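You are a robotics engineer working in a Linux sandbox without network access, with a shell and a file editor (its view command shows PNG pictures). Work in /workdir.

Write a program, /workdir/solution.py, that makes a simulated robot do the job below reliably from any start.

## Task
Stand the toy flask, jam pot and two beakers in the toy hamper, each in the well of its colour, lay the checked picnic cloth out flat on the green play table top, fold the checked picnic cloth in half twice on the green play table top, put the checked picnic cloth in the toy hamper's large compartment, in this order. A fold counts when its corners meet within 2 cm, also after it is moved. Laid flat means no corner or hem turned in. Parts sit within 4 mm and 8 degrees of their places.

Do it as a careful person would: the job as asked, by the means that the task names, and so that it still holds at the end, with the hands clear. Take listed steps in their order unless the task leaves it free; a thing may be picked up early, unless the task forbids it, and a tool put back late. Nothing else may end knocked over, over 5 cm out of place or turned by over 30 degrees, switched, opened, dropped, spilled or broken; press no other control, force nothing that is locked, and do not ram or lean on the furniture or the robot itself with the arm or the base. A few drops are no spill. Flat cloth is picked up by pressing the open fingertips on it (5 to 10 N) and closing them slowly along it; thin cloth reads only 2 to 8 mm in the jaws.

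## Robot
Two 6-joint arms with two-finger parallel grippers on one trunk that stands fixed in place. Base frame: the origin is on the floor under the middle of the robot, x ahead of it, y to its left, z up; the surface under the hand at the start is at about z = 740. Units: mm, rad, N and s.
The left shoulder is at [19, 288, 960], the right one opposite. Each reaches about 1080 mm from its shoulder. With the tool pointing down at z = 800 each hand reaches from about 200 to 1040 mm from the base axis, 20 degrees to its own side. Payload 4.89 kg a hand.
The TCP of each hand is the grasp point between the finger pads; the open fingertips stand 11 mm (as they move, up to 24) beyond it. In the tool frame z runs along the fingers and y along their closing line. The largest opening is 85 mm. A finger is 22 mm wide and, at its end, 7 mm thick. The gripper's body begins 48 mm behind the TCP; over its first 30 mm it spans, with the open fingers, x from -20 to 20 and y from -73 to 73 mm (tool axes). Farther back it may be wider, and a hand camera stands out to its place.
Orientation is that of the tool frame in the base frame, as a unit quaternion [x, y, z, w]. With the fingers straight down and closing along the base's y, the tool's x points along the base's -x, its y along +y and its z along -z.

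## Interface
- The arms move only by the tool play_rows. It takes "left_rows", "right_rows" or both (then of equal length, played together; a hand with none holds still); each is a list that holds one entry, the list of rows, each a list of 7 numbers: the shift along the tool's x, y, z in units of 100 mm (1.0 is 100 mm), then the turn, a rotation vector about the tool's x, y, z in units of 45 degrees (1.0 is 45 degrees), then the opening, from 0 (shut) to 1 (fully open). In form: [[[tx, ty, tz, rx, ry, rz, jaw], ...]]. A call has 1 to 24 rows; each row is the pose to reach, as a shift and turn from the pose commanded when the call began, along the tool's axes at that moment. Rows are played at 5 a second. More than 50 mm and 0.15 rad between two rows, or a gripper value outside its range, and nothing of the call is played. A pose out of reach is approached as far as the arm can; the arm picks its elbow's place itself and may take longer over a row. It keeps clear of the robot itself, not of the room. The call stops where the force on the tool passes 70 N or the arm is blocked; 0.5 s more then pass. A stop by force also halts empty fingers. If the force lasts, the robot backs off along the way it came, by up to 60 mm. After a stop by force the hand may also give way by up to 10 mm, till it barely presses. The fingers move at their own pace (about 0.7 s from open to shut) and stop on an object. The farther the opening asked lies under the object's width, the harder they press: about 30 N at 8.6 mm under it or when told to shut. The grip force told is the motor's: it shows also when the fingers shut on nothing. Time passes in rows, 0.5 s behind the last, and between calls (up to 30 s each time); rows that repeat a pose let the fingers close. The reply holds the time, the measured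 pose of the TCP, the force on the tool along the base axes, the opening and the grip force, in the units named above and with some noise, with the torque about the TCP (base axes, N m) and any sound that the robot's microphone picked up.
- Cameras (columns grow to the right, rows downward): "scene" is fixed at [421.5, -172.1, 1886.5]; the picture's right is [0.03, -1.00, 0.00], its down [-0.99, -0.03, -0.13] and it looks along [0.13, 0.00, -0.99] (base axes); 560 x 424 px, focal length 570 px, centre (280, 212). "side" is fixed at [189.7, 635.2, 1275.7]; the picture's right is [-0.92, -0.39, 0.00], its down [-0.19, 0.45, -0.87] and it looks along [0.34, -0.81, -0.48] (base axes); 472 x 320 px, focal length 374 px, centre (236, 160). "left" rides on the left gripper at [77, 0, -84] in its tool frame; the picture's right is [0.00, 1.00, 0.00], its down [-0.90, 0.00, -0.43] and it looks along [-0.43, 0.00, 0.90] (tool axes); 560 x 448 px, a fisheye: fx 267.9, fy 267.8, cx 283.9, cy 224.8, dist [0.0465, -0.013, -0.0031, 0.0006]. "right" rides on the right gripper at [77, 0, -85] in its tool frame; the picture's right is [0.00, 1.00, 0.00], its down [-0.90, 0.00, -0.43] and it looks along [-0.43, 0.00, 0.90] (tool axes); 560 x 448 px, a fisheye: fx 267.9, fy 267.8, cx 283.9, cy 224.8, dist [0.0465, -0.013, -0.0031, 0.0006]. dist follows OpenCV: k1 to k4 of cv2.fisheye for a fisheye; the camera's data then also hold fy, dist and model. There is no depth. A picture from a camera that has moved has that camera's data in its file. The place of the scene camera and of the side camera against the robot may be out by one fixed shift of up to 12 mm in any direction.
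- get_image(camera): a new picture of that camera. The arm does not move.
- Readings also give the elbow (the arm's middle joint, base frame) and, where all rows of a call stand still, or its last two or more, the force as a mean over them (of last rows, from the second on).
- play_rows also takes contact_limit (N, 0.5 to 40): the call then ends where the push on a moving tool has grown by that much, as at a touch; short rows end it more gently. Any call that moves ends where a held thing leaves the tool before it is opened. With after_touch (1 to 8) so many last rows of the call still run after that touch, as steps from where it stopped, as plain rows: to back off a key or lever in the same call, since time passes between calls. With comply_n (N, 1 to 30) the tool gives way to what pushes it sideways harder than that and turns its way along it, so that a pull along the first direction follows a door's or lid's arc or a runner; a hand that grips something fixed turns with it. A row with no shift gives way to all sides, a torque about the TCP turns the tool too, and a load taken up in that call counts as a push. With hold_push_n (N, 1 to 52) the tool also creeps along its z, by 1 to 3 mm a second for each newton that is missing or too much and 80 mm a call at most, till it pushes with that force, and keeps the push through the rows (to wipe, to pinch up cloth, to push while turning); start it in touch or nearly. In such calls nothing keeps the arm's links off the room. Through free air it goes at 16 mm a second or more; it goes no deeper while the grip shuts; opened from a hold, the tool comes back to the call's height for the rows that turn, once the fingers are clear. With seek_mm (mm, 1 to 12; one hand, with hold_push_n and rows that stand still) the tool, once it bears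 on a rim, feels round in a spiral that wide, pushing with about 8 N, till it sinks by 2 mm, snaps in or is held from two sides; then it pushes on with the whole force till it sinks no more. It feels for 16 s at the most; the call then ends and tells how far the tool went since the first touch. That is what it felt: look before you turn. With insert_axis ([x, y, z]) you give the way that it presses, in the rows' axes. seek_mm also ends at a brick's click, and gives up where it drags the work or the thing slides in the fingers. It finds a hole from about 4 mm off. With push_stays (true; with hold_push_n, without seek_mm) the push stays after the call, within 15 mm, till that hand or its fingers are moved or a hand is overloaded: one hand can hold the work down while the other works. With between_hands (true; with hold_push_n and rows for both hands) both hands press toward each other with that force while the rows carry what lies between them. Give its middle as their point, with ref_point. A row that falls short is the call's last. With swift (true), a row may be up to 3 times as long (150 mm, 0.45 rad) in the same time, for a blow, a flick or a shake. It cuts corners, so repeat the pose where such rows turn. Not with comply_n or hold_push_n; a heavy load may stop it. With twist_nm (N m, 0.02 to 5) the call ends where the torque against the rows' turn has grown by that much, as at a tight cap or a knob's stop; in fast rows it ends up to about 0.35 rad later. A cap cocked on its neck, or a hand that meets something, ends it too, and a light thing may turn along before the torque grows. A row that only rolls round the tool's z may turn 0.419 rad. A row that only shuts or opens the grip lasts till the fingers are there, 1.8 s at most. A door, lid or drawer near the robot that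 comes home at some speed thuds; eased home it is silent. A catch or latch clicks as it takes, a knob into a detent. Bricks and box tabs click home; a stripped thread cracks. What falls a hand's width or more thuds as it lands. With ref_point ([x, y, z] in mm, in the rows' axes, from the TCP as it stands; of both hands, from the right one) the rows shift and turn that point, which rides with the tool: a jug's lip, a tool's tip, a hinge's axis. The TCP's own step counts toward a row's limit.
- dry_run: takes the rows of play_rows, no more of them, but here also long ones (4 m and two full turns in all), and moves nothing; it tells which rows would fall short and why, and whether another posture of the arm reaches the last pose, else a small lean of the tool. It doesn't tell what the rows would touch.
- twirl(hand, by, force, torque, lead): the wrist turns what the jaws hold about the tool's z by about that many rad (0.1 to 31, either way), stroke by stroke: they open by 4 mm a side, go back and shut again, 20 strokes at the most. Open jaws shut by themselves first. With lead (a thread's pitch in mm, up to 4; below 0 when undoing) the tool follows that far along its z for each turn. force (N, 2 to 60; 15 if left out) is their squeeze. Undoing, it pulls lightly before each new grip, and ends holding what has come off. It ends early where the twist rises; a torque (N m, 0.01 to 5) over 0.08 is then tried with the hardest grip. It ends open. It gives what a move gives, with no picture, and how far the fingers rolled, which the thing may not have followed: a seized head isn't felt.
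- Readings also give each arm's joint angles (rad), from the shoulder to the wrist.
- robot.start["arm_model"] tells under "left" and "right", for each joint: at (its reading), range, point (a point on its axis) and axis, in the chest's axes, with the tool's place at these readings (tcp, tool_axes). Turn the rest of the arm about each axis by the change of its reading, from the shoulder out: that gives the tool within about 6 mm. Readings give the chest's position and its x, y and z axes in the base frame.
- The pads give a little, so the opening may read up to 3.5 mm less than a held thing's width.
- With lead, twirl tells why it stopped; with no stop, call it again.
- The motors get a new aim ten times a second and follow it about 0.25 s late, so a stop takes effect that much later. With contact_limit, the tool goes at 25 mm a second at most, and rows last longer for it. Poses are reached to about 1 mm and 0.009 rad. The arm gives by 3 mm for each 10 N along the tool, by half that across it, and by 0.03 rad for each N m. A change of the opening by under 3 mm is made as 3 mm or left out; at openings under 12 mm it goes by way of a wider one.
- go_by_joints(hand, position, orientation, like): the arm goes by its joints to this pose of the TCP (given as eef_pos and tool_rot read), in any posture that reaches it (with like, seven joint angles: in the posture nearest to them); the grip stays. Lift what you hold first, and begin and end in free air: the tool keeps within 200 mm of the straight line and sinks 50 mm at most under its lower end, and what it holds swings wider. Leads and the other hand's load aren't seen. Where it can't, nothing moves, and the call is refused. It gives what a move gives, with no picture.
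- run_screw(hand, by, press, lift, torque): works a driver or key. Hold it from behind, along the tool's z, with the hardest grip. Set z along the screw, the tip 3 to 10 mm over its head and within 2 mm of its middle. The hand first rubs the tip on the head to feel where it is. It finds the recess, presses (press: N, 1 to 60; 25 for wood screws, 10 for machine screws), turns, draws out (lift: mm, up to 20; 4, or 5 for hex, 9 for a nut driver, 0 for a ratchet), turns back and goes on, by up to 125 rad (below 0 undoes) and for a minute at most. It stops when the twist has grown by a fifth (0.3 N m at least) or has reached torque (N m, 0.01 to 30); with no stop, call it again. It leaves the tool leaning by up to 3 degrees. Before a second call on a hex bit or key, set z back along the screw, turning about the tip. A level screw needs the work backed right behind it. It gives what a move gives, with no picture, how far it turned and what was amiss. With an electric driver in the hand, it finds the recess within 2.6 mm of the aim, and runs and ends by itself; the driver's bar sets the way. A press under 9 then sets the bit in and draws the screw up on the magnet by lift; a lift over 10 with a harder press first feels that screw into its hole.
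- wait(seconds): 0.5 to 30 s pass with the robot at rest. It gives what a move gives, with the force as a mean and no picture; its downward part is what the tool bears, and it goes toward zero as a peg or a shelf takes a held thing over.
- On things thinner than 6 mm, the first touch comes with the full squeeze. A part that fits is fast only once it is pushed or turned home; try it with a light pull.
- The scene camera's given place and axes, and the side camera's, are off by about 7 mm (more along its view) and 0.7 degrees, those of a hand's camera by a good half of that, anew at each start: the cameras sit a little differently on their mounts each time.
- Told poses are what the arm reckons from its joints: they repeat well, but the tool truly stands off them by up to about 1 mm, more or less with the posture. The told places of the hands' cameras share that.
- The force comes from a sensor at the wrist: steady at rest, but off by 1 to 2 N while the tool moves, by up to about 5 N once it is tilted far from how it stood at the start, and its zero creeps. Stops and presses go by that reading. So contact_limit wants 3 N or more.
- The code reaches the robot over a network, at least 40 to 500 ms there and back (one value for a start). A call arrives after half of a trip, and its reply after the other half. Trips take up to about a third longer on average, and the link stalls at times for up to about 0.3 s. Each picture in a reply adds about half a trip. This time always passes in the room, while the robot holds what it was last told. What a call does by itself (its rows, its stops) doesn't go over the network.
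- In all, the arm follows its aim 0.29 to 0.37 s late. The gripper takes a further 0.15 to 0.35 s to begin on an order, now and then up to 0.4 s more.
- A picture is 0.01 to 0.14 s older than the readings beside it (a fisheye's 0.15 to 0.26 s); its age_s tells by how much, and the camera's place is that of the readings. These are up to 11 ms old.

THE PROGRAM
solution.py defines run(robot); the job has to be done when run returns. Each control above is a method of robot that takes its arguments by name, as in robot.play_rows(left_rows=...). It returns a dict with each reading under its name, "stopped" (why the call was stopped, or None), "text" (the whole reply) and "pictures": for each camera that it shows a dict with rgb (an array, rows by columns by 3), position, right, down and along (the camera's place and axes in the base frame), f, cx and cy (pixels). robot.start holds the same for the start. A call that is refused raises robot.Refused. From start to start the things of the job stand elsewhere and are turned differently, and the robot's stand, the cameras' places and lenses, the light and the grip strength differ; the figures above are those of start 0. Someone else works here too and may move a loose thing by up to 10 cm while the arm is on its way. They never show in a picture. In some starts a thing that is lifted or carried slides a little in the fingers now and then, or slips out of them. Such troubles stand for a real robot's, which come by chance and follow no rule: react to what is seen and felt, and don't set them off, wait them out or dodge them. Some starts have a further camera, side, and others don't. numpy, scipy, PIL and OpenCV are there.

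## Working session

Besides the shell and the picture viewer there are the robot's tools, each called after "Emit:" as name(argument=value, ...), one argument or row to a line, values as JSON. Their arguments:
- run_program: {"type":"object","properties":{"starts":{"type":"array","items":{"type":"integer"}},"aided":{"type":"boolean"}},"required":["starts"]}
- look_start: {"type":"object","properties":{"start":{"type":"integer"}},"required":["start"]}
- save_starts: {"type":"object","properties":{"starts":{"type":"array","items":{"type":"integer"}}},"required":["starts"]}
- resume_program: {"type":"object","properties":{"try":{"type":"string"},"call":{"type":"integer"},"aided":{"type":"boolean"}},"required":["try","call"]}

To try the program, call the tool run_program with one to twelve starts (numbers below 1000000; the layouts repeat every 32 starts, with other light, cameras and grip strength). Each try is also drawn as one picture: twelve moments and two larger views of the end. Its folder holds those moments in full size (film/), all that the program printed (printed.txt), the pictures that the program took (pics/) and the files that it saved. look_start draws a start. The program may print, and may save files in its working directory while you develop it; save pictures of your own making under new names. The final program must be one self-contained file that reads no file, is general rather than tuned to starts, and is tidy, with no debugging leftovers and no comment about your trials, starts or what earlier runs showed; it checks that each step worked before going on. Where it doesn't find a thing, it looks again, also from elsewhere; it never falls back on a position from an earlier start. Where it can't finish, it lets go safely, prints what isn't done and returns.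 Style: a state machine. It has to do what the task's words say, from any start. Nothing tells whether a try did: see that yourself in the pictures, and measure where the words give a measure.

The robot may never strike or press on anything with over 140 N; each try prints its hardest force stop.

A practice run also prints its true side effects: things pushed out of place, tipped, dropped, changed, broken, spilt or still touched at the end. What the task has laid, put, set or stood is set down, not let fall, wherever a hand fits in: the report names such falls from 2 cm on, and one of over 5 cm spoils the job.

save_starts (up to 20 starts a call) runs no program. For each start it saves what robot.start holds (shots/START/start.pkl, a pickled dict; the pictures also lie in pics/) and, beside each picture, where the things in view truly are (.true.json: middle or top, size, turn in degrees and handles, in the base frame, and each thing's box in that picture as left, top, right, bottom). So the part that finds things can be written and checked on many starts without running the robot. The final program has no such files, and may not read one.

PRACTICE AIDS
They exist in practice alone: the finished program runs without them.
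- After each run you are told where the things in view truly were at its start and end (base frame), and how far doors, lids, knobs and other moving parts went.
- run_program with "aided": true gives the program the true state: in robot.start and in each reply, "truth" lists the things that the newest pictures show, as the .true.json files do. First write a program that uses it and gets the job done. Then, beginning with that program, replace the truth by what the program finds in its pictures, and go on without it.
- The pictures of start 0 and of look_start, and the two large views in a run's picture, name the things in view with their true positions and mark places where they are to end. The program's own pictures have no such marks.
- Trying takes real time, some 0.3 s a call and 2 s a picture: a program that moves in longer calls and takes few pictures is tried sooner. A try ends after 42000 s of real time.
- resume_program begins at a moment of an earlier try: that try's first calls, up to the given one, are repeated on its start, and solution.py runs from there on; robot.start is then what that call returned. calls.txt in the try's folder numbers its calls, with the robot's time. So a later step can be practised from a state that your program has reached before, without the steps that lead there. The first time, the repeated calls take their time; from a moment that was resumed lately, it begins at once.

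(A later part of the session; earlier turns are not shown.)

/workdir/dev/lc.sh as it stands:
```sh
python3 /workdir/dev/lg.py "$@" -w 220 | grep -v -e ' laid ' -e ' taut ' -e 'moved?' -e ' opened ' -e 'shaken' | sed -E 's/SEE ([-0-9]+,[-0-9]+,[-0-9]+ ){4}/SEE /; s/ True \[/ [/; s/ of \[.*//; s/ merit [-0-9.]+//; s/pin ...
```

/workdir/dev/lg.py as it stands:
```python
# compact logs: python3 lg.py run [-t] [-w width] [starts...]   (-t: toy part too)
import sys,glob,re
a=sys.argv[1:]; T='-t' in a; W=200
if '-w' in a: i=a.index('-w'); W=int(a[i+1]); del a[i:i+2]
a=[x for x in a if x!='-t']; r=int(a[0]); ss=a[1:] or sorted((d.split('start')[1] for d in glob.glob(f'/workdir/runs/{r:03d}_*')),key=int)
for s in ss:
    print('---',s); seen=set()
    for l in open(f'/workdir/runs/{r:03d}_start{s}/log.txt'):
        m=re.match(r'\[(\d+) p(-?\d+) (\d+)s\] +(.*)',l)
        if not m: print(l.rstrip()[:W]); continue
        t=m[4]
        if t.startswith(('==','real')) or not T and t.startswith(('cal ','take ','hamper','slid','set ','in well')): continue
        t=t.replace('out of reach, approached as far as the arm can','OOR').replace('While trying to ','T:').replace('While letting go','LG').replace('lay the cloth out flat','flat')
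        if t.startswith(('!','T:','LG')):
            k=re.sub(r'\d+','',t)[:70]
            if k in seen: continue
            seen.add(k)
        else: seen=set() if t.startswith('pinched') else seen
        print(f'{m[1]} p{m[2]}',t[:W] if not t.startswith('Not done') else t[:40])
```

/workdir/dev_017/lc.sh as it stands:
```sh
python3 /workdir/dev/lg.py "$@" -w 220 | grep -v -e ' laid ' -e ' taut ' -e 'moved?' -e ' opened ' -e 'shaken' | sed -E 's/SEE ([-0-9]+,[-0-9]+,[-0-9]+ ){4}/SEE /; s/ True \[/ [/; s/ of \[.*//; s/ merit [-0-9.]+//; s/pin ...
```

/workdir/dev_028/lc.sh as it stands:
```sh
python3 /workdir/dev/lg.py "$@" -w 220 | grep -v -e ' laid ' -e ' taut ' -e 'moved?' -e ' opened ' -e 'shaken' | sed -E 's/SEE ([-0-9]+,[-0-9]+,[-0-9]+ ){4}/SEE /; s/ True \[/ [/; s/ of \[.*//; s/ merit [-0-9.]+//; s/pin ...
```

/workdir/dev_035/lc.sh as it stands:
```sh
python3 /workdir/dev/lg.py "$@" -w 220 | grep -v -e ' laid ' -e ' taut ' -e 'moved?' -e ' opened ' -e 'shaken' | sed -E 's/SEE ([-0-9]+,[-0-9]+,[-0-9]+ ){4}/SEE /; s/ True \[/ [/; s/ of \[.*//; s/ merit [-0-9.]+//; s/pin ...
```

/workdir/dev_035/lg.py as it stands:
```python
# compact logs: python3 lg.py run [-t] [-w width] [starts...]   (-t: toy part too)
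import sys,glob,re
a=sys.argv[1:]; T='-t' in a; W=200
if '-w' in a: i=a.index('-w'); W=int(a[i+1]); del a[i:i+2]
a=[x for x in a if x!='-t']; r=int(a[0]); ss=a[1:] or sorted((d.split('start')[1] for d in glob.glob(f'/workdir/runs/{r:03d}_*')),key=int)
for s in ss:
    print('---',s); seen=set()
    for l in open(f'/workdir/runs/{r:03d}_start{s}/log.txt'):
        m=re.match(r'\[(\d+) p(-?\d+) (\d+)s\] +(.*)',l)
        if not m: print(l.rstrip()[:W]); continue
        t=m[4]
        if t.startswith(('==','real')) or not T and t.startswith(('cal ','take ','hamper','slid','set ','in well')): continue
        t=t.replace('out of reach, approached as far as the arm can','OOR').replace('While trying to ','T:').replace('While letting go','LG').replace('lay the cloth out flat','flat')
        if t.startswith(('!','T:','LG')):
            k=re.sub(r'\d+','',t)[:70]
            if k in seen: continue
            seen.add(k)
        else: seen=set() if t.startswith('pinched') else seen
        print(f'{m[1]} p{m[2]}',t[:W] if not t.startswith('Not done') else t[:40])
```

```bash
cd /workdir && sh dev/lc.sh 035 4 5 0 3 | cut -c1-230
```

```text
--- 4
60 p25 SEE open 0.23 top 76 sh 0.24 [229 145 229 145.] unev 79.4 |  CHOSE [(1, 91, 0.9)] d 0 cost 0.6 swing -0.0 lead 105 out [44] |  pin [8.7] 7.5
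79 p29 SEE open 0.42 top 28 sh 0.43 [170 369 170 369.] unev 128.9 |  CHOSE [(2, 30, 0.0), ('-', 116, 0.0)] d 290 cost 1.7 swing 1.0 lead 90 out [-1, 80] |  pin [3.3, 7.2] 2.4 3.6 |  str True 245 336 [2.7, 2.4]
102 p34 SEE open 0.63 top 30 sh 0.66 [241 294 241 294.] unev 96.5 |  CHOSE [(0, 87, 1.0), (1, 93, 1.0)] d 291 cost 4.2 swing -1.9 lead -180 out [0, -89] |  pin [2.1, 2.7] 2.1 2.7
124 p38 SEE open 0.94 top 16 sh 0.99 [285 278 291 301.] unev 10.4 |  pulled [3, 2] 279
130 p40 SEE open 0.96 top 13 sh 1.01 [284 287 294 297.] unev 10.7 |  pulled [0, 3] 274
136 p42 SEE open 0.96 top 13 sh 1.01 [292 287 289 297.] unev 9.3 |  CHOSE [(1, 83, 1.0), (2, 78, 0.9)] d 294 cost 2.0 swing -1.4 lead 0 out [3, -4] |  pin [2.1, 2.4] 2.1 2.4
150 p45 SEE open 0.89 top 27 sh 0.92 [289 253 295 274.] unev 13.2 |  pulled ['-', 2] 259
156 p47 SEE open 0.94 top 17 sh 0.97 [267 296 287 292.] unev 7.5 |  CHOSE [(3, 90, 1.0), (0, 95, 1.0)] d 287 cost 3.0 swing 1.6 lead -90 out [0, -2] |  pin [2.4, 2.7] 2.4 2.4
171 p50 SEE open 0.9 top 16 sh 0.97 [296 282 297 264.] unev 12.7 |  pulled [1, 0] 268
177 p52 SEE open 0.91 top 18 sh 0.97 [294 278 295 270.] unev 12.5 |  CHOSE [(0, 86, 1.0), (1, 94, 1.0)] d 276 cost 1.6 swing 1.6 lead -90 out [1, 1] |  pin [8.4, 3.3] 2.7 2.1 |  str True 257 336 [2.1, 2.7]
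196 p56 SEE open 0.85 top 26 sh 0.91 [284 261 293 268.] unev 9.7 |  pulled ['-', 3] 243
202 p58 SEE open 0.88 top 25 sh 0.94 [254 295 275 293.] unev 18.7 |  pulled [2, 1] 269
207 p59 SEE open 0.9 top 24 sh 0.96 [290 269 296 274.] unev 20.1
208 p59 Not done: flat; fold the cloth in half; 
--- 5
60 p25 SEE open 0.21 top 63 sh 0.22 [168 159 168 159.] unev 53.9 |  CHOSE [(1, 89, 1.0)] d 0 cost 0.7 swing -0.2 lead 119 out [45] |  pin [2.1] 2.1
79 p29 SEE open 0.49 top 32 sh 0.51 [380 170 380 170.] unev 83.5 |  CHOSE [(1, 84, 1.0), ('-', 164, 0.0)] d 294 cost 1.7 swing 0.5 lead 75 out [-34, 28] |  pin [2.7, 2.3] 2.1 2.3 |  str True 253 336 [2.1, 2.1]
103 p34 SEE open 0.81 top 23 sh 0.85 [292 300 292 300.] unev 102.5 |  CHOSE [(0, 86, 1.0), (1, 83, 1.0)] d 290 cost 3.5 swing -0.1 lead -180 out [-4, 0] |  pin [2.1, 2.3] 2.1 2.3
116 p36 SEE open 0.96 top 10 sh 1.01 [298 288 286 291.] unev 5.2
116 p36 plan cost 0.7 swing -0.0 lead 0 [ 743 -299.] end leans [0.1, 0.0] |  pin [10.1, 11.1] 2.1 2.1
126 p38 SEE open 0.51 top 11 sh 0.52 [303 148 289 148.] unev 5.9
126 p38 edge [ 576.6 -285 ] overhang [-30.1 -33.3] None
133 p40 SEE open 0.5 top 12 sh 0.53 [147 300 148 294.] unev 4.1
133 p40 edge [ 577.2 -285 ] overhang [-15.1 -12.4] None
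139 p42 SEE open 0.49 top 12 sh 0.52 [146 300 148 292.] unev 10.6
139 p42 edge [ 577.2 -285 ] overhang [19.3 17.7] [294.2 299.9]
145 p45 under [50.4, 50.4] 855,-377,2 558,-380,2 562,-376,1 857,-374,1 open 0.49 top 12
148 p47 shut [2.1, 1.7] 845,-367,2 558,-377,12 562,-374,8 847,-365,1 open 0.49 top 21
150 p48 up 0 851,-364,2 709,-376,138 710,-373,133 852,-363,1 open 0.26 top 138
153 p50 down [2.3, 2.1] 852,-364,2 853,-363,18 852,-360,15 852,-363,1 open 0.26 top 23
158 p51 SEE open 0.27 top 15 sh 0.27 [150 152 151 149.] unev 5.2
158 p51 edge [ 577.2 -285 ] overhang [-128.2 -132.9] None
165 p53 SEE open 0.26 top 15 sh 0.28 [151 151 155 150.] unev 3.9
165 p53 edge [ 576 -285.] overhang [-18.1 -15.6] None
171 p55 SEE open 0.25 top 14 sh 0.27 [150 150 151 149.] unev 5.0
171 p55 edge [ 576 -285.] overhang [17.2 15.5] [155 151.1]
178 p59 under [50.4, 50.0] 566,-215,2 560,-213,3 566,-214,4 566,-217,0 open 0.25 top 14
181 p61 shut [6.1, 6.3] 567,-218,15 562,-215,19 566,-216,20 566,-219,13 open 0.24 top 21
182 p61 ! 2.3 0.0 ['stopped in row 6 (right hand): the held thing left the tool
182 p61 T:put the cloth in the hamper: stopped in row 6 (right hand): the held thing left the tool
196 p63 SEE open 0.26 top 16 sh 0.27 [148 150 150 150.] unev 3.6
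196 p63 edge [ 577.1 -285 ] overhang [-77 -13.1] None
202 p65 SEE open 0.27 top 15 sh 0.27 [150 152 150 147.] unev 3.1
202 p65 edge [ 576.2 -285 ] overhang [-15.5 -16.1] None
208 p67 SEE open 0.26 top 14 sh 0.27 [147 146 152 151.] unev 8.3
208 p67 edge [ 575.9 -285 ] overhang [17 18.2] [150.1 150 ]
215 p71 under [50.4, 50.4] 563,-213,3 560,-212,3 567,-213,7 560,-211,1 open 0.26 top 14
218 p73 shut [5.2, 2.3] 563,-213,17 560,-212,19 567,-212,20 560,-212,17 open 0.26 top 20
223 p75 down [2.7, 2.3] 712,52,34 710,52,37 717,51,36 706,53,36 open 0.24 top 37
227 p76 END 699,57,12 695,58,12 704,58,15 695,58,10 open 0.25 top 20 [0.89, 0.85, 0.8, 0.9] sh 0.24 [144 130 150 142.] unev 2.8 [-13.6   3.4]
229 p77 SEE open 0.25 top 20 sh 0.25 [145 130 151 145.] unev 4.0 |  CHOSE [('-', 89, 1.0)] d 0 cost 0.9 swing -1.9 lead 120 out [45] |  pin [3.6] 3.6
250 p82 SEE open 0.33 top 31 sh 0.34 [302 129 302 129.] unev 49.1
251 p82 Not done: flat; fold the cloth in half; 
--- 0
64 p27 SEE open 0.23 top 59 sh 0.24 [156 205 156 205.] unev 92.2 |  CHOSE [(1, 88, 1.0)] d 0 cost 0.5 swing 0.1 lead 119 out [45] |  pin [1.9] 1.9
82 p31 SEE open 0.46 top 30 sh 0.48 [342 191 342 191.] unev 122.0 |  CHOSE [(1, 84, 1.0), ('-', 131, 0.0)] d 290 cost 1.2 swing 1.2 lead -90 out [27, -21] |  pin [0.0, 2.2] 0.0 2.2 |  pin [3.7] 1.5 |  str True 261 336 [2.2, 1.5]
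108 p36 SEE open 0.77 top 21 sh 0.81 [307 183 291 280.] unev 6.5 |  pulled ['-', '-'] 173
115 p38 SEE open 0.81 top 21 sh 0.85 [296 296 296 296.] unev 90.0 |  CHOSE [(2, 92, 1.0), (3, 88, 1.0)] d 293 cost 0.4 swing -1.4 lead 0 out [0, 0] |  pin [1.9, 1.9] 1.9 1.9
128 p40 SEE open 0.95 top 13 sh 1.00 [298 277 289 294.] unev 6.5 |  pulled [0, 3] 272
134 p42 SEE open 0.97 top 9 sh 1.02 [296 291 292 290.] unev 4.2
134 p42 plan cost 0.3 swing -0.0 lead 0 [ 689 -211.] end leans [0.0, 0.0] |  pin [11.1, 11.8] 2.2 1.9
144 p44 SEE open 0.52 top 11 sh 0.53 [150 299 147 299.] unev 2.6
144 p44 edge [ 425 -185.] overhang [-128.2 -128.9] None
151 p46 SEE open 0.53 top 12 sh 0.53 [294 147 300 149.] unev 3.0
151 p46 edge [ 424.7 -185 ] overhang [-13.1 -16 ] None
157 p48 SEE open 0.51 top 10 sh 0.51 [291 148 287 148.] unev 8.3
157 p48 edge [ 424.7 -185 ] overhang [18.3 18.1] [299.9 294.2]
163 p51 under [50.3, 50.0] 409,-110,7 706,-118,2 706,-118,1 408,-114,-3 open 0.51 top 10
166 p53 shut [1.9, 2.2] 409,-111,13 699,-116,2 699,-115,1 407,-116,7 open 0.5 top 16
168 p54 up 0 556,-111,135 699,-115,2 699,-115,1 556,-121,137 open 0.27 top 141
171 p56 down [2.2, 1.9] 693,-114,22 699,-115,2 699,-115,1 698,-120,15 open 0.24 top 22
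176 p57 SEE open 0.26 top 16 sh 0.27 [153 148 146 146.] unev 5.8
176 p57 edge [ 424.7 -185 ] overhang [-127.7 -135.6] None
183 p59 SEE open 0.26 top 15 sh 0.27 [147 152 148 146.] unev 2.8
183 p59 edge [ 423.5 -185 ] overhang [-15.1 -14.9] None
189 p61 SEE open 0.26 top 15 sh 0.25 [138 153 141 146.] unev 4.6
189 p61 edge [ 423.4 -185 ] overhang [18.7 19.3] [148.4 146.7]
196 p65 under [50.3, 50.3] 406,-255,-1 405,-254,-1 408,-248,-8 406,-253,10 open 0.26 top 15
199 p67 shut [3.0, 3.3] 403,-257,20 405,-255,17 405,-254,15 406,-256,20 open 0.24 top 27
204 p69 down [3.0, 3.3] 562,16,34 562,18,30 559,17,30 562,16,36 open 0.24 top 36
208 p70 END 553,4,6 550,14,6 548,13,5 555,4,8 open 0.25 top 19 [0.86, 0.84, 0.84, 0.91] sh 0.25 [147 142 146 142.] unev 4.6 [-8.9 -0.2]
--- 3
60 p25 SEE open 0.22 top 64 sh 0.24 [212 138 212 138.] unev 65.6 |  CHOSE [(3, 73, 0.7)] d 0 cost 1.1 swing -2.9 lead 150 out [0] |  pin [2.3] 2.3
79 p29 SEE open 0.56 top 44 sh 0.61 [346 223 346 223.] unev 113.7 |  CHOSE [(3, 94, 1.0), ('-', 111, 0.0)] d 307 cost 0.6 swing -1.5 lead 0 out [4, 24] |  pin [2.3, 8.1] 2.1 8.1 |  str True 316 336 [8.7, 2.1]
103 p34 SEE open 0.74 top 22 sh 0.80 [302 294 302 294.] unev 126.9 |  CHOSE [(0, 88, 1.0), (3, 99, 1.0)] d 290 cost 1.0 swing -1.9 lead 0 out [-20, 93] |  pin [2.8, 2.3] 2.3 2.3
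116 p36 SEE open 0.95 top 18 sh 1.01 [292 279 300 294.] unev 9.9 |  pulled [2, 3] 274
124 p38 SEE open 0.97 top 11 sh 1.03 [292 294 298 288.] unev 7.8
124 p38 plan cost 0.4 swing -0.1 lead 0 [ 691 -261.] end leans [0.0, 0.0] |  pin [12.0, 12.0] 2.3 2.1
134 p40 SEE open 0.51 top 12 sh 0.54 [301 152 295 150.] unev 6.4
134 p40 edge [ 477 -235.] overhang [-73.5 -79 ] None
141 p42 SEE open 0.52 top 12 sh 0.54 [296 152 303 149.] unev 5.1
141 p42 edge [ 477 -235.] overhang [-15.1 -15 ] None
147 p44 SEE open 0.51 top 12 sh 0.52 [288 153 288 149.] unev 5.0
147 p44 edge [ 477.2 -235 ] overhang [19.1 17.2] [302.6 295.7]
151 p45 touched [(array([ 0.6, 20.7,  0.1]), [1.1, -0.4, -0.9]), (array([ -0.2, -20.7,   0 ]), [-2.6, -1.1, -1.7])]
152 p45 T:fold the cloth in half again: a finger has touched the table's edge
156 p46 SEE open 0.51 top 12 sh 0.52 [288 152 288 150.] unev 5.0
156 p46 edge [ 477.5 -235 ] overhang [19 17.3] [302.6 295.7]
162 p49 under [50.4, 50.4] 461,-302,-8 457,-302,1 753,-311,1 756,-304,1 open 0.51 top 12
165 p51 shut [2.3, 1.6] 458,-299,5 458,-301,8 738,-319,1 741,-313,1 open 0.49 top 18
167 p52 up 0 608,-299,139 608,-303,141 739,-319,1 743,-312,1 open 0.28 top 141
170 p54 down [1.6, 1.6] 746,-308,14 744,-311,17 741,-318,1 744,-312,1 open 0.25 top 23
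175 p55 SEE open 0.25 top 18 sh 0.27 [151 152 151 151.] unev 4.4
175 p55 edge [ 477.5 -235 ] overhang [-123.6 -122.2] None
182 p57 SEE open 0.27 top 16 sh 0.28 [151 153 152 150.] unev 4.6
182 p57 edge [ 476.5 -235 ] overhang [-14.6 -14.7] None
188 p59 SEE open 0.26 top 16 sh 0.26 [141 151 141 151.] unev 9.7
188 p59 edge [ 476.5 -235 ] overhang [18.1 20.3] [150.2 153.1]
195 p63 under [50.4, 50.4] 458,-165,3 457,-162,-1 465,-160,-1 462,-164,-1 open 0.26 top 16
198 p65 shut [2.3, 5.5] 460,-168,11 457,-168,11 465,-166,12 464,-169,10 open 0.25 top 18
204 p67 down [2.3, 2.3] 605,96,27 601,96,28 609,96,25 606,96,24 open 0.24 top 28
208 p68 END 595,102,11 591,106,6 595,104,6 591,103,5 open 0.26 top 25 [0.83, 0.83, 0.76, 0.87] sh 0.25 [139 147 143 142.] unev 5.9 [-17.7  -1 ]
```

```bash
cd /workdir && sh dev/lc.sh 035 12 9 20 1 | cut -c1-230
```

```text
--- 12
60 p25 SEE open 0.23 top 58 sh 0.23 [189 145 189 145.] unev 64.9 |  CHOSE [(1, 102, 0.7)] d 0 cost 0.6 swing 0.0 lead 119 out [38] |  pin [2.7] 2.7
78 p29 SEE open 0.36 top 35 sh 0.36 [267 130 245 130.] unev 35.7 |  CHOSE [('-', 90, 1.0)] d 0 cost 0.9 swing 2.5 lead 119 out [44] |  pin [1.7] 1.7
96 p33 SEE open 0.42 top 38 sh 0.44 [295 163 313 108.] unev 31.3 |  CHOSE [('-', 111, 0.4), ('-', 101, 0.0)] d 293 cost 1.6 swing -0.1 lead -180 out [7, -33] |  pin [2.7, 2.7] 2.7 2.7 |  str True 271 336 [2.3, 2.7]
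120 p38 SEE open 0.56 top 32 sh 0.59 [153 297 189 292.] unev 23.0 |  CHOSE [(0, 93, 1.0), (1, 88, 1.0)] d 297 cost 0.9 swing 0.1 lead 0 out [-2, 3] |  pin [2.3, 2.1] 2.1 2.1
138 p42 SEE open 0.89 top 29 sh 0.95 [269 296 269 294.] unev 10.7 |  pulled ['-', '-'] 259
146 p44 SEE open 0.88 top 25 sh 0.94 [269 291 268 297.] unev 10.5 |  pulled ['-', 3] 253
152 p46 SEE open 0.9 top 23 sh 0.95 [267 288 277 293.] unev 17.3 |  CHOSE [(2, 94, 1.0), (3, 98, 1.0)] d 291 cost 3.0 swing 0.0 lead -180 out [6, -5] |  pin [2.1, 2.1] 2.1 2.1
165 p48 SEE open 0.92 top 22 sh 0.97 [259 297 295 292.] unev 10.0 |  pulled ['-', '-'] 246
173 p50 SEE open 0.97 top 9 sh 1.03 [298 298 288 291.] unev 12.2 |  CHOSE [(3, 91, 1.0), (0, 88, 1.0)] d 286 cost 1.1 swing -1.6 lead 0 out [-1, -3] |  pin [2.3, 2.3] 2.3 2.3
187 p53 SEE open 0.9 top 29 sh 0.95 [293 292 254 295.] unev 14.8 |  pulled ['-', 2] 253
192 p54 SEE open 0.94 top 21 sh 1.00 [295 291 286 286.] unev 15.3 |  CHOSE [(2, 90, 1.0), (3, 92, 1.0)] d 295 cost 1.0 swing -1.5 lead 0 out [-10, 0] |  pin [2.3, 2.1] 2.1 2.1
205 p56 SEE open 0.92 top 20 sh 0.97 [298 283 294 265.] unev 12.6 |  pulled [2, 1] 259
211 p58 SEE open 0.94 top 14 sh 1.00 [297 287 290 284.] unev 12.4 |  CHOSE [(2, 94, 1.0), (3, 96, 1.0)] d 285 cost 1.2 swing -0.0 lead 0 out [-7, -2] |  pin [2.3, 2.3] 2.3 2.3
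225 p61 SEE open 0.93 top 18 sh 0.98 [296 292 295 267.] unev 12.9 |  pulled [2, 1] 254
231 p63 SEE open 0.95 top 15 sh 1.01 [295 291 288 289.] unev 13.2
232 p63 Not done: flat; fold the cloth in half; 
--- 9
60 p25 SEE open 0.25 top 58 sh 0.28 [186 108 222 147.] unev 26.6 |  CHOSE [('-', 84, 1.0)] d 0 cost 0.7 swing -2.2 lead 119 out [47] |  pin [3.1] 3.1
79 p29 SEE open 0.39 top 41 sh 0.41 [264 189 264 189.] unev 89.2 |  CHOSE [(1, 89, 1.0), ('-', 90, 0.8)] d 189 cost 1.2 swing -0.2 lead -90 out [7, 0] |  pin [2.4, 3.1] 2.4 2.8 |  str True 160 336 [2.4, 2.1]
102 p34 SEE open 0.71 top 20 sh 0.74 [197 288 227 300.] unev 12.1 |  CHOSE [(0, 95, 1.0), (1, 90, 1.0)] d 287 cost 0.3 swing 0.2 lead 0 out [-1, 0] |  pin [2.4, 2.4] 2.4 2.4
121 p39 SEE open 0.99 top 15 sh 1.04 [294 295 295 294.] unev 6.7
121 p39 plan cost 0.3 swing -0.1 lead 0 [ 705 -211.] end leans [0.0, 0.0] |  pin [11.2, 11.2] 2.4 2.1
131 p41 SEE open 0.53 top 16 sh 0.53 [150 296 149 299.] unev 5.1
131 p41 edge [ 524.6 -185 ] overhang [-44.4 -44.7] None
138 p43 SEE open 0.53 top 16 sh 0.53 [295 148 295 149.] unev 4.6
138 p43 edge [ 525 -185.] overhang [-14.2 -14.7] None
144 p45 SEE open 0.52 top 15 sh 0.51 [288 149 284 149.] unev 3.9
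144 p45 edge [ 525.2 -185 ] overhang [20.9 18.4] [295.1 295.1]
150 p48 under [50.4, 50.0] 505,-241,-3 801,-240,1 801,-241,3 511,-237,15 open 0.52 top 15
153 p50 shut [2.1, 1.8] 505,-238,7 797,-242,1 797,-244,3 507,-239,8 open 0.51 top 16
155 p51 up 0 654,-235,135 797,-242,1 797,-244,3 654,-238,133 open 0.29 top 141
158 p53 down [2.1, 2.1] 799,-240,16 797,-242,1 797,-244,2 795,-242,18 open 0.25 top 28
163 p54 SEE open 0.26 top 15 sh 0.27 [150 149 148 151.] unev 5.1
163 p54 edge [ 525.2 -185 ] overhang [-133.6 -128.3] None
170 p56 SEE open 0.27 top 17 sh 0.27 [147 150 152 151.] unev 5.7
170 p56 edge [ 524.3 -185 ] overhang [-14.2 -15.9] None
176 p58 SEE open 0.27 top 17 sh 0.25 [144 140 154 142.] unev 5.7
176 p58 edge [ 524 -185.] overhang [18.7 18.6] [150.5 150.2]
183 p62 under [50.0, 50.4] 507,-117,9 510,-120,-1 509,-118,1 506,-119,2 open 0.27 top 16
186 p64 shut [2.8, 6.3] 506,-120,23 513,-122,19 511,-120,20 506,-120,22 open 0.26 top 25
187 p64 ! 2.8 0.0 ['stopped in row 5 (right hand): the held thing left the tool
187 p64 T:put the cloth in the hamper: stopped in row 5 (right hand): the held thing left the tool
200 p66 SEE open 0.21 top 29 sh 0.22 [134 127 157 130.] unev 23.2 |  CHOSE [('-', 86, 0.9)] d 0 cost 0.5 swing 0.1 lead 119 out [-46] |  pin [3.1] 3.1
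218 p70 SEE open 0.23 top 40 sh 0.23 [168 154 146 102.] unev 14.5 |  CHOSE [('-', 85, 0.9)] d 0 cost 0.7 swing -2.7 lead 119 out [47] |  pin [4.5] 4.5
237 p74 SEE open 0.24 top 28 sh 0.24 [154 118 159 143.] unev 10.9
238 p74 Not done: flat; fold the cloth in half; 
--- 20
62 p25 SEE open 0.19 top 80 sh 0.18 [202 126 202 126.] unev 67.1 |  CHOSE [(1, 88, 0.8)] d 0 cost 0.5 swing 0.0 lead 119 out [45] |  pin [2.7] 2.7
80 p29 SEE open 0.4 top 34 sh 0.42 [276 167 276 167.] unev 71.1 |  CHOSE [('-', 89, 0.9)] d 0 cost 0.7 swing -2.1 lead 119 out [45] |  pin [4.1] 3.7
98 p33 SEE open 0.36 top 38 sh 0.37 [296 143 296 143.] unev 78.5 |  CHOSE [(2, 90, 1.0)] d 0 cost 0.8 swing 3.0 lead 119 out [44] |  pin [3.1] 2.4
117 p37 SEE open 0.41 top 27 sh 0.43 [367 135 365 74.] unev 35.6 |  CHOSE [(0, 89, 1.0)] d 0 cost 0.8 swing -3.0 lead 119 out [45] |  pin [10.9] 10.9
137 p41 SEE open 0.47 top 24 sh 0.49 [381 177 381 177.] unev 104.8 |  CHOSE [(0, 85, 1.0), ('-', 121, 0.0)] d 266 cost 1.5 swing -0.9 lead 0 out [-29, 15] |  pin [2.7, 2.7] 2.4 2.4 |  str True 241 336 [2.4, 2.4]
161 p46 SEE open 0.88 top 19 sh 0.94 [299 274 286 265.] unev 10.4 |  pulled [0, 3] 261
167 p48 SEE open 0.9 top 22 sh 0.95 [297 275 284 270.] unev 11.3 |  pulled [2, '-'] 265
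173 p50 SEE open 0.91 top 18 sh 0.96 [296 294 280 263.] unev 20.8 |  pulled [1, 0] 259
178 p51 SEE open 0.96 top 11 sh 1.01 [290 295 296 286.] unev 20.3 |  CHOSE [(3, 83, 1.0), (0, 84, 1.0)] d 291 cost 1.0 swing -1.7 lead 0 out [0, -2] |  pin [2.7, 2.0] 2.4 2.0
191 p53 SEE open 0.92 top 22 sh 0.97 [296 279 292 274.] unev 11.0 |  pulled [3, 2] 260
197 p55 SEE open 0.92 top 18 sh 0.99 [277 289 288 296.] unev 10.2 |  pulled [1, 0] 277
203 p57 SEE open 0.95 top 16 sh 1.01 [291 291 286 294.] unev 8.9 |  CHOSE [(2, 90, 1.0), (3, 103, 0.7)] d 282 cost 0.9 swing -1.5 lead 0 out [-8, 2] |  pin [9.5, 2.7] 8.2 2.4
217 p60 SEE open 0.9 top 27 sh 0.95 [294 255 297 283.] unev 9.8 |  pulled [0, '-'] 253
223 p62 SEE open 0.93 top 21 sh 0.97 [288 287 279 294.] unev 17.0 |  pulled [2, 1] 275
228 p63 SEE open 0.97 top 9 sh 1.02 [292 285 297 294.] unev 14.3
229 p63 Not done: flat; fold the cloth in half; 
--- 1
60 p25 SEE open 0.26 top 62 sh 0.27 [228 146 228 146.] unev 44.7 |  CHOSE [('-', 95, 0.8)] d 0 cost 0.8 swing -2.1 lead 119 out [42] |  pin [2.7] 2.7
79 p29 SEE open 0.42 top 38 sh 0.44 [329 127 328 106.] unev 36.6 |  CHOSE [(3, 82, 1.0), ('-', 113, 0.3)] d 236 cost 1.9 swing 1.1 lead -90 out [2, -20] |  pin [3.6, 2.4] 3.6 2.4 |  str True 236 336 [2.4, 3.6]
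103 p34 SEE open 0.62 top 31 sh 0.66 [277 273 277 273.] unev 123.6 |  CHOSE [(0, 90, 1.0), (1, 95, 1.0)] d 266 cost 1.0 swing -0.1 lead 59 out [0, -1] |  pin [9.9, 2.4] 9.9 2.4 |  str True 269 336 [2.1, 9.9]
127 p39 SEE open 0.9 top 30 sh 0.96 [292 282 296 257.] unev 25.9 |  pulled [0, 3] 280
132 p40 SEE open 0.91 top 29 sh 0.97 [293 281 295 264.] unev 30.3 |  CHOSE [(3, 94, 1.0), (0, 84, 1.0)] d 297 cost 1.6 swing -1.6 lead 0 out [-10, 7] |  pin [2.4, 9.3] 2.4 9.3
145 p42 SEE open 0.93 top 24 sh 0.99 [295 284 277 300.] unev 21.4 |  pulled ['-', 2] 250
150 p43 SEE open 0.96 top 13 sh 1.01 [290 287 292 294.] unev 30.6 |  CHOSE [(1, 88, 1.0), (2, 90, 1.0)] d 295 cost 3.2 swing 1.3 lead -105 out [1, -2] |  pin [2.4, 2.1] 2.4 2.1
163 p45 SEE open 0.98 top 11 sh 1.02 [294 296 295 285.] unev 6.2
163 p45 plan cost 0.5 swing -1.4 lead 0 [ 755 -261.] end leans [0.0, 0.0] |  pin [11.1, 11.7] 2.4 2.4
173 p47 SEE open 0.49 top 17 sh 0.54 [152 292 148 304.] unev 7.7
173 p47 edge [ 574.8 -235 ] overhang [-45.6 -43.4] None
180 p49 SEE open 0.5 top 14 sh 0.53 [300 151 297 146.] unev 5.7
180 p49 edge [ 575.3 -235 ] overhang [-11.9 -12 ] None
186 p51 SEE open 0.49 top 10 sh 0.53 False [302 151 293 147.] unev 6.8
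188 p52 SEE open 0.49 top 10 sh 0.53 [302 151 294 147.] unev 6.9
188 p52 edge [ 575 -235.] overhang [17.6 17.1] [297.2 300 ]
194 p55 under [50.4, 50.4] 857,-324,1 853,-326,2 560,-325,9 562,-322,8 open 0.5 top 10
197 p57 shut [2.1, 2.1] 841,-314,1 837,-316,2 558,-324,12 561,-322,9 open 0.48 top 23
199 p58 up 0 842,-314,1 838,-315,2 708,-325,141 707,-321,139 open 0.26 top 141
202 p60 down [1.5, 1.5] 843,-314,1 840,-316,3 841,-319,22 843,-317,20 open 0.25 top 22
207 p61 SEE open 0.27 top 20 sh 0.27 [151 152 146 151.] unev 10.1
207 p61 edge [ 575 -235.] overhang [-129 -126.6] None
214 p63 SEE open 0.26 top 20 sh 0.28 [146 151 155 152.] unev 8.8
214 p63 edge [ 574.5 -235 ] overhang [-14.4 -14.3] None
220 p65 SEE open 0.26 top 20 sh 0.27 [146 152 151 152.] unev 17.7
220 p65 edge [ 574.6 -235 ] overhang [19.5 18.9] [154.9 146.2]
226 p68 under [50.4, 50.4] 566,-164,0 570,-162,1 558,-158,1 563,-158,2 open 0.26 top 20
229 p70 shut [3.3, 4.8] 566,-168,12 570,-168,13 559,-160,21 564,-157,24 open 0.26 top 24
230 p70 ! 2.4 0.0 ['stopped in row 5 (right hand): the held thing left the tool
230 p70 T:put the cloth in the hamper: stopped in row 5 (right hand): the held thing left the tool
243 p72 SEE open 0.22 top 29 sh 0.23 [153 152 153 152.] unev 50.1
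244 p72 Not done: flat; fold the cloth in half; 
```

```bash
cd /workdir
cat dev/vs.py; cat dev/p4_cloth.py
```

```text
# survey pictures with perception overlay: python3 vs.py ncols scale half run:start:idx,...
import sys,os; os.system('rm -f /workdir/dev/m.png')
from vc import *
def shot(r,s,k):
    d=f'/workdir/runs/{int(r):03d}_start{s}'; S=pickle.load(open(d+'/shots.pkl','rb'))
    al=sorted(f for f in glob.glob(d+'/pics/*.png') if '/000_' not in f)[-len(S['shots']):]; sh=S['shots'][k]
    v=View(loadpic(al[k]),S['keep'].get('cal',np.array((-2.1,-3.7,-2.1,-.0052,-.0035,.0035))) if sh['cam']=='right' else np.zeros(6)); h=Frame(*S['keep'].get('hamper',(np.array([599.,89]),0.)))
    return v,h,Frame(h.origin+[75,-268],0.),sh
def tcl(sh):
    t=[t for t in sh['truth'] or [] if t['name']=='checked picnic cloth']; return t[0] if t else {}
if __name__=='__main__':
    ims=[]
    for a in sys.argv[4:]:
        r,s,ks=a.split(':')
        for k in ks.split(','):
            v,h,table,sh=shot(r,s,int(k)); c=Cloth(v,table,h); t=tcl(sh)
            ims.append(draw(v,table,c,int(sys.argv[3]),t.get('own_corners'),f"{s}:p{k} {t.get('lies_open','')} a{c.share:.2f}"))
    mont(ims,int(sys.argv[1]),'/workdir/dev/m.png',float(sys.argv[2]))


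# ---------------------------------------------------------------------------------------- the cloth

Corner = namedtuple("Corner", "index point sides angle sureness")


class Cloth:
    """The cloth's outline as one view shows it, counter-clockwise, and what can be told from that outline."""

    PITCH = 1.25

    def __init__(self, view, table, hamper, z=TABLE_Z + 2):
        self.view = view
        self.grid = grid = Map(table, TABLE_HALF + 60, self.PITCH, z)
        red, straw, green, clear, self.shade = view.sample(
            [view.colour("red"), view.colour("straw"), view.green, view.clear, view.red], grid.points)
        checks = cv2.morphologyEx((red * clear > 0.5).astype(np.uint8), cv2.MORPH_OPEN, self.brush(2))
        body = cv2.morphologyEx(checks, cv2.MORPH_CLOSE, self.brush(13))
        body = self.largest(cv2.morphologyEx(body, cv2.MORPH_OPEN, self.brush(4)))
        # The pale checks along the outline can be told only from the table's green and the hamper's straw.
        near = cv2.dilate(body, self.brush(16))
        ground = (green > 0.5) | ((straw > 0.5) & (hamper.beyond(HAMPER_HALF, grid.points) < 20) & (body == 0))
        doubtful = cv2.dilate(cv2.erode((1 - near) & ~ground, self.brush(4)), self.brush(18))
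        mask = (body | near & (1 - doubtful)) & ~ground & (clear > 0.5)
        self.mask = self.largest(cv2.morphologyEx(mask, cv2.MORPH_OPEN, self.brush(2)))
        self.share = float(self.mask.sum()) * (self.PITCH / CLOTH_SIDE) ** 2
        self.seen = self.share > 0.04
        if not self.seen:
            return
        self.whole = clear[cv2.dilate(self.mask, self.brush(5)) > 0].min() > 0.5
        contour = cv2.findContours(self.mask, cv2.RETR_EXTERNAL, cv2.CHAIN_APPROX_NONE)[0][0][:, 0, ::-1]
        self.outline = spaced(grid.world(contour), 1.05)
        self.centre = grid.world(np.argwhere(self.mask).mean(axis=0))
        inner = cv2.erode(self.mask, self.brush(2)) > 0
        self.spots, self.whiteness = grid.points[inner][:, :2], np.exp(-self.shade[inner])

    def brush(self, radius):
        return cv2.getStructuringElement(cv2.MORPH_ELLIPSE, (2 * int(radius / self.PITCH) + 1,) * 2)

    @staticmethod
    def largest(mask):
        contours = cv2.findContours(mask, cv2.RETR_EXTERNAL, cv2.CHAIN_APPROX_SIMPLE)[0]
        return cv2.drawContours(0 * mask, sorted(contours, key=cv2.contourArea)[-1:], -1, 1, -1)

    def depth(self, point):
        """How far inside the outline the point lies."""
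        return cv2.pointPolygonTest(self.outline.astype(np.float32), tuple(map(float, point[:2])), True)

    def has_moved(self, view):
        """Whether the view shows checks where the cloth wasn't."""
        red, = view.sample([view.colour("red")], self.grid.points)
        stray = (red > 0.5) & (cv2.dilate(self.mask, self.brush(12)) == 0) & (norm(self.grid.points - view.position) < 240)
        return stray.sum() * self.PITCH ** 2 > 700

    def slid(self, view, corners, expected):
        """How far two neighbouring corners have slid, going by the outline next to them; else the expected shift."""
        middle, outline = corners.mean(axis=0), self.outline[::3]
        near = norm(outline - middle) < 125
        inward = left_of(unit(np.roll(outline, -2, axis=0) - np.roll(outline, 2, axis=0)))[near]
        green = cv2.GaussianBlur(view.sample([view.green], self.grid.points)[0], (0, 0), 1.5)
        shifts = Map(Frame(expected, 0.0), (30, 30), 1.5).points[..., :2].reshape(-1, 1, 2)
        best = (0.15, expected + 0 * corners)
        for swing in np.arange(-0.12, 0.121, 0.02):
            inner, outer = (pick(green, self.grid.cells(
                middle + shifts + rotated(outline[near] + way * inward - middle, swing))[..., ::-1]) for way in (2, -2))
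            scores = np.mean(outer - inner, axis=1) - 0.3 * abs(swing)
            if scores.max() > best[0]:
                best = (scores.max(), middle + shifts[scores.argmax()] + rotated(corners - middle, swing) - corners)
        print("slid %.2f" % best[0], best[1].round(1).tolist())  #DBG
        return best[1]

    def hem_likeness(self, points, direction):
        """1 where the checks run along the direction, as they do at a hem; -1 where they cross it diagonally."""
        near = norm(self.spots - points.mean(axis=0)) < 24
        spots, whiteness = self.spots[near], self.whiteness[near]
        if len(spots) < 50:
            return 0.0
        angles = np.linspace(0, np.pi, 36, endpoint=False)
        waves = np.exp(2j * np.pi / CHECK_PERIOD * spots @ heading(bearing(direction) + angles).T)
        power = np.abs((whiteness - whiteness.mean()) @ waves) ** 4
        return float(power @ np.cos(4 * angles) / power.sum())

    def corner_at(self, index):
        """The outline's corner at that point, with how surely it is one of the cloth's own four."""
        runs = [self.outline[(index + way * np.arange(5, 40)) % len(self.outline)] for way in (-1, 1)]
        sides = np.array([unit(np.polyfit(np.arange(len(run)), run, 1)[0]) for run in runs])
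        angle = np.arccos(np.clip(sides[0] @ sides[1], -1, 1))
        point = self.outline[index]
        if 0.6 < angle < 2.2:
            sharp = crossing([run.mean(axis=0) for run in runs], sides)
            point = sharp if norm(sharp - point) < 7 else point
        hems = np.mean([self.hem_likeness(run, side) for run, side in zip(runs, sides)])
        return Corner(index, point, sides, angle, ramp(abs(angle - np.pi / 2), 0.5, 0.2) * ramp(hems, 0.0, 0.65))

    @cached_property
    def corners(self):
        outline = self.outline
        bend = wrap(bearing(np.roll(outline, -22, axis=0) - outline) - bearing(outline - np.roll(outline, 22, axis=0)))
        bend = np.mean([np.roll(bend, shift) for shift in range(-3, 4)], axis=0)
        corners = []
        while bend.max() > 0.5:
            corners.append(self.corner_at(int(bend.argmax())))
            bend[(corners[-1].index + np.arange(-24, 25)) % len(bend)] = 0
        return corners

    def hem_between(self, one, other):
        """How surely the outline from one corner on to the other is a straight hem."""
        run = np.roll(self.outline, -one.index, axis=0)[:(other.index - one.index) % len(self.outline)]
        straight = ramp(np.abs((run - one.point) @ left_of(unit(other.point - one.point))).max(), 50, 22)
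        if not straight:
            return 0.0
        hems = [self.hem_likeness(part, part[-1] - part[0]) for part in np.array_split(run, 7)[1:-1]]
        return straight * ramp(np.mean(hems), -0.1, 0.6)

    def shoulders(self):
        """The outline's length, and its widest point on either side of that line with the farther end and the width."""
        points = self.outline[::4]
        lengths = norm(points[:, None] - points)
        ends = [self.corner_at(4 * index) for index in np.unravel_index(lengths.argmax(), lengths.shape)]
        beside = (self.outline - ends[0].point) @ left_of(unit(ends[1].point - ends[0].point))
        apex = max(ends, key=lambda end: norm(end.point - self.centre))
        away = np.abs(norm(self.outline - apex.point) - 1.07 * CLOTH_SIDE)
        widest = [int(np.argmax(way * beside - 0.5 * away)) for way in (1, -1)]
        return lengths.max(), [(apex, self.corner_at(index), abs(beside[index])) for index in widest]

    @cached_property
    def box(self):
        """The corners of the four-sided figure that fits the outline, in order round it."""
        box = cv2.boxPoints(cv2.minAreaRect(self.outline.astype(np.float32))).astype(float)
        for _ in range(2):
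            ends = np.roll(box, -1, axis=0)
            aims = np.linspace(box, ends, 41, axis=1)[:, 3:-3]
            runs = self.outline[norm(aims[:, :, None] - self.outline).argmin(axis=-1)].astype(np.float32)
            lines = np.array([cv2.fitLine(run, cv2.DIST_HUBER, 0, 0.01, 0.01)[:, 0] for run in runs], float)
            if np.abs(np.sum(lines[:, :2] * unit(ends - box), axis=-1)).min() > 0.95:
                box = np.array([crossing(pair[:, 2:], pair[:, :2]) for pair in (lines[[i - 1, i]] for i in range(4))])
        return box

    @property
    def sides(self):
        """The lengths of the box's sides; each runs from the corner of its number to the next."""
        return norm(np.roll(self.box, -1, axis=0) - self.box)

    def stripes_along(self, side):
        """Points at even steps just inside that side of the box, and how much cloth the stripes count up to each."""
        start, end = self.box[side], self.box[(side + 1) % 4]
        frame = Frame(start, bearing(end - start))
        inward = np.sign(frame.local(self.centre)[1])
        local = np.stack(np.meshgrid(np.arange(-20, norm(end - start) + 20), inward * np.arange(10.0, 31.0)), axis=-1)
        points = frame.world(local)
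        points = points[:, pick(self.mask, self.grid.cells(points)[..., ::-1]).mean(axis=0) > 0.5]
        shade, steps = pick(self.shade, self.grid.cells(points)[..., ::-1]).mean(axis=0), np.arange(points.shape[1])
        waves = (shade - gaussian_filter1d(shade, 12)) * np.exp(-2j * np.pi * steps / CHECK_PERIOD)
        phases = np.angle(gaussian_filter1d(waves, 7, mode="constant"))[np.clip(steps, 12, len(steps) - 13)]
        ahead = np.unwrap(phases) * CHECK_PERIOD / (2 * np.pi)
        return points[0] - 10 * inward * left_of(heading(frame.yaw)), steps + ahead - ahead[0]

    @cached_property
    def middles(self):
        """The point of each side of the box that has as much cloth before it as behind it, wrinkles included."""
        return np.array([points[np.abs(counted - counted[-1] / 2).argmin()]
                         for points, counted in map(self.stripes_along, range(4))])

    @cached_property
    def tips(self):
        """The points of the outline that reach farthest into the box's corners."""
        return self.outline[np.argmax(self.outline @ (self.box - self.box.mean(axis=0)).T, axis=0)]

    @property
    def unevenness(self):
        """How far the outline and the box stray from each other at the most."""
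        distances = norm(np.vstack([self.box, spaced(self.box, 2.0)])[:, None] - self.outline)
        return max(distances.min(axis=0).max(), distances.min(axis=1).max())


def crossing(points, directions):
    """Where two lines meet."""
    normals = left_of(directions)
    return np.linalg.solve(normals, np.sum(normals * points, axis=-1))
```

```bash
cd /workdir && python3 dev/vs.py 4 1.2 190 035:2:57,59 035:15:40,51,56,62 035:4:42 035:12:50,63 035:20:51,63 035:1:43
```

```text
(no output)
```

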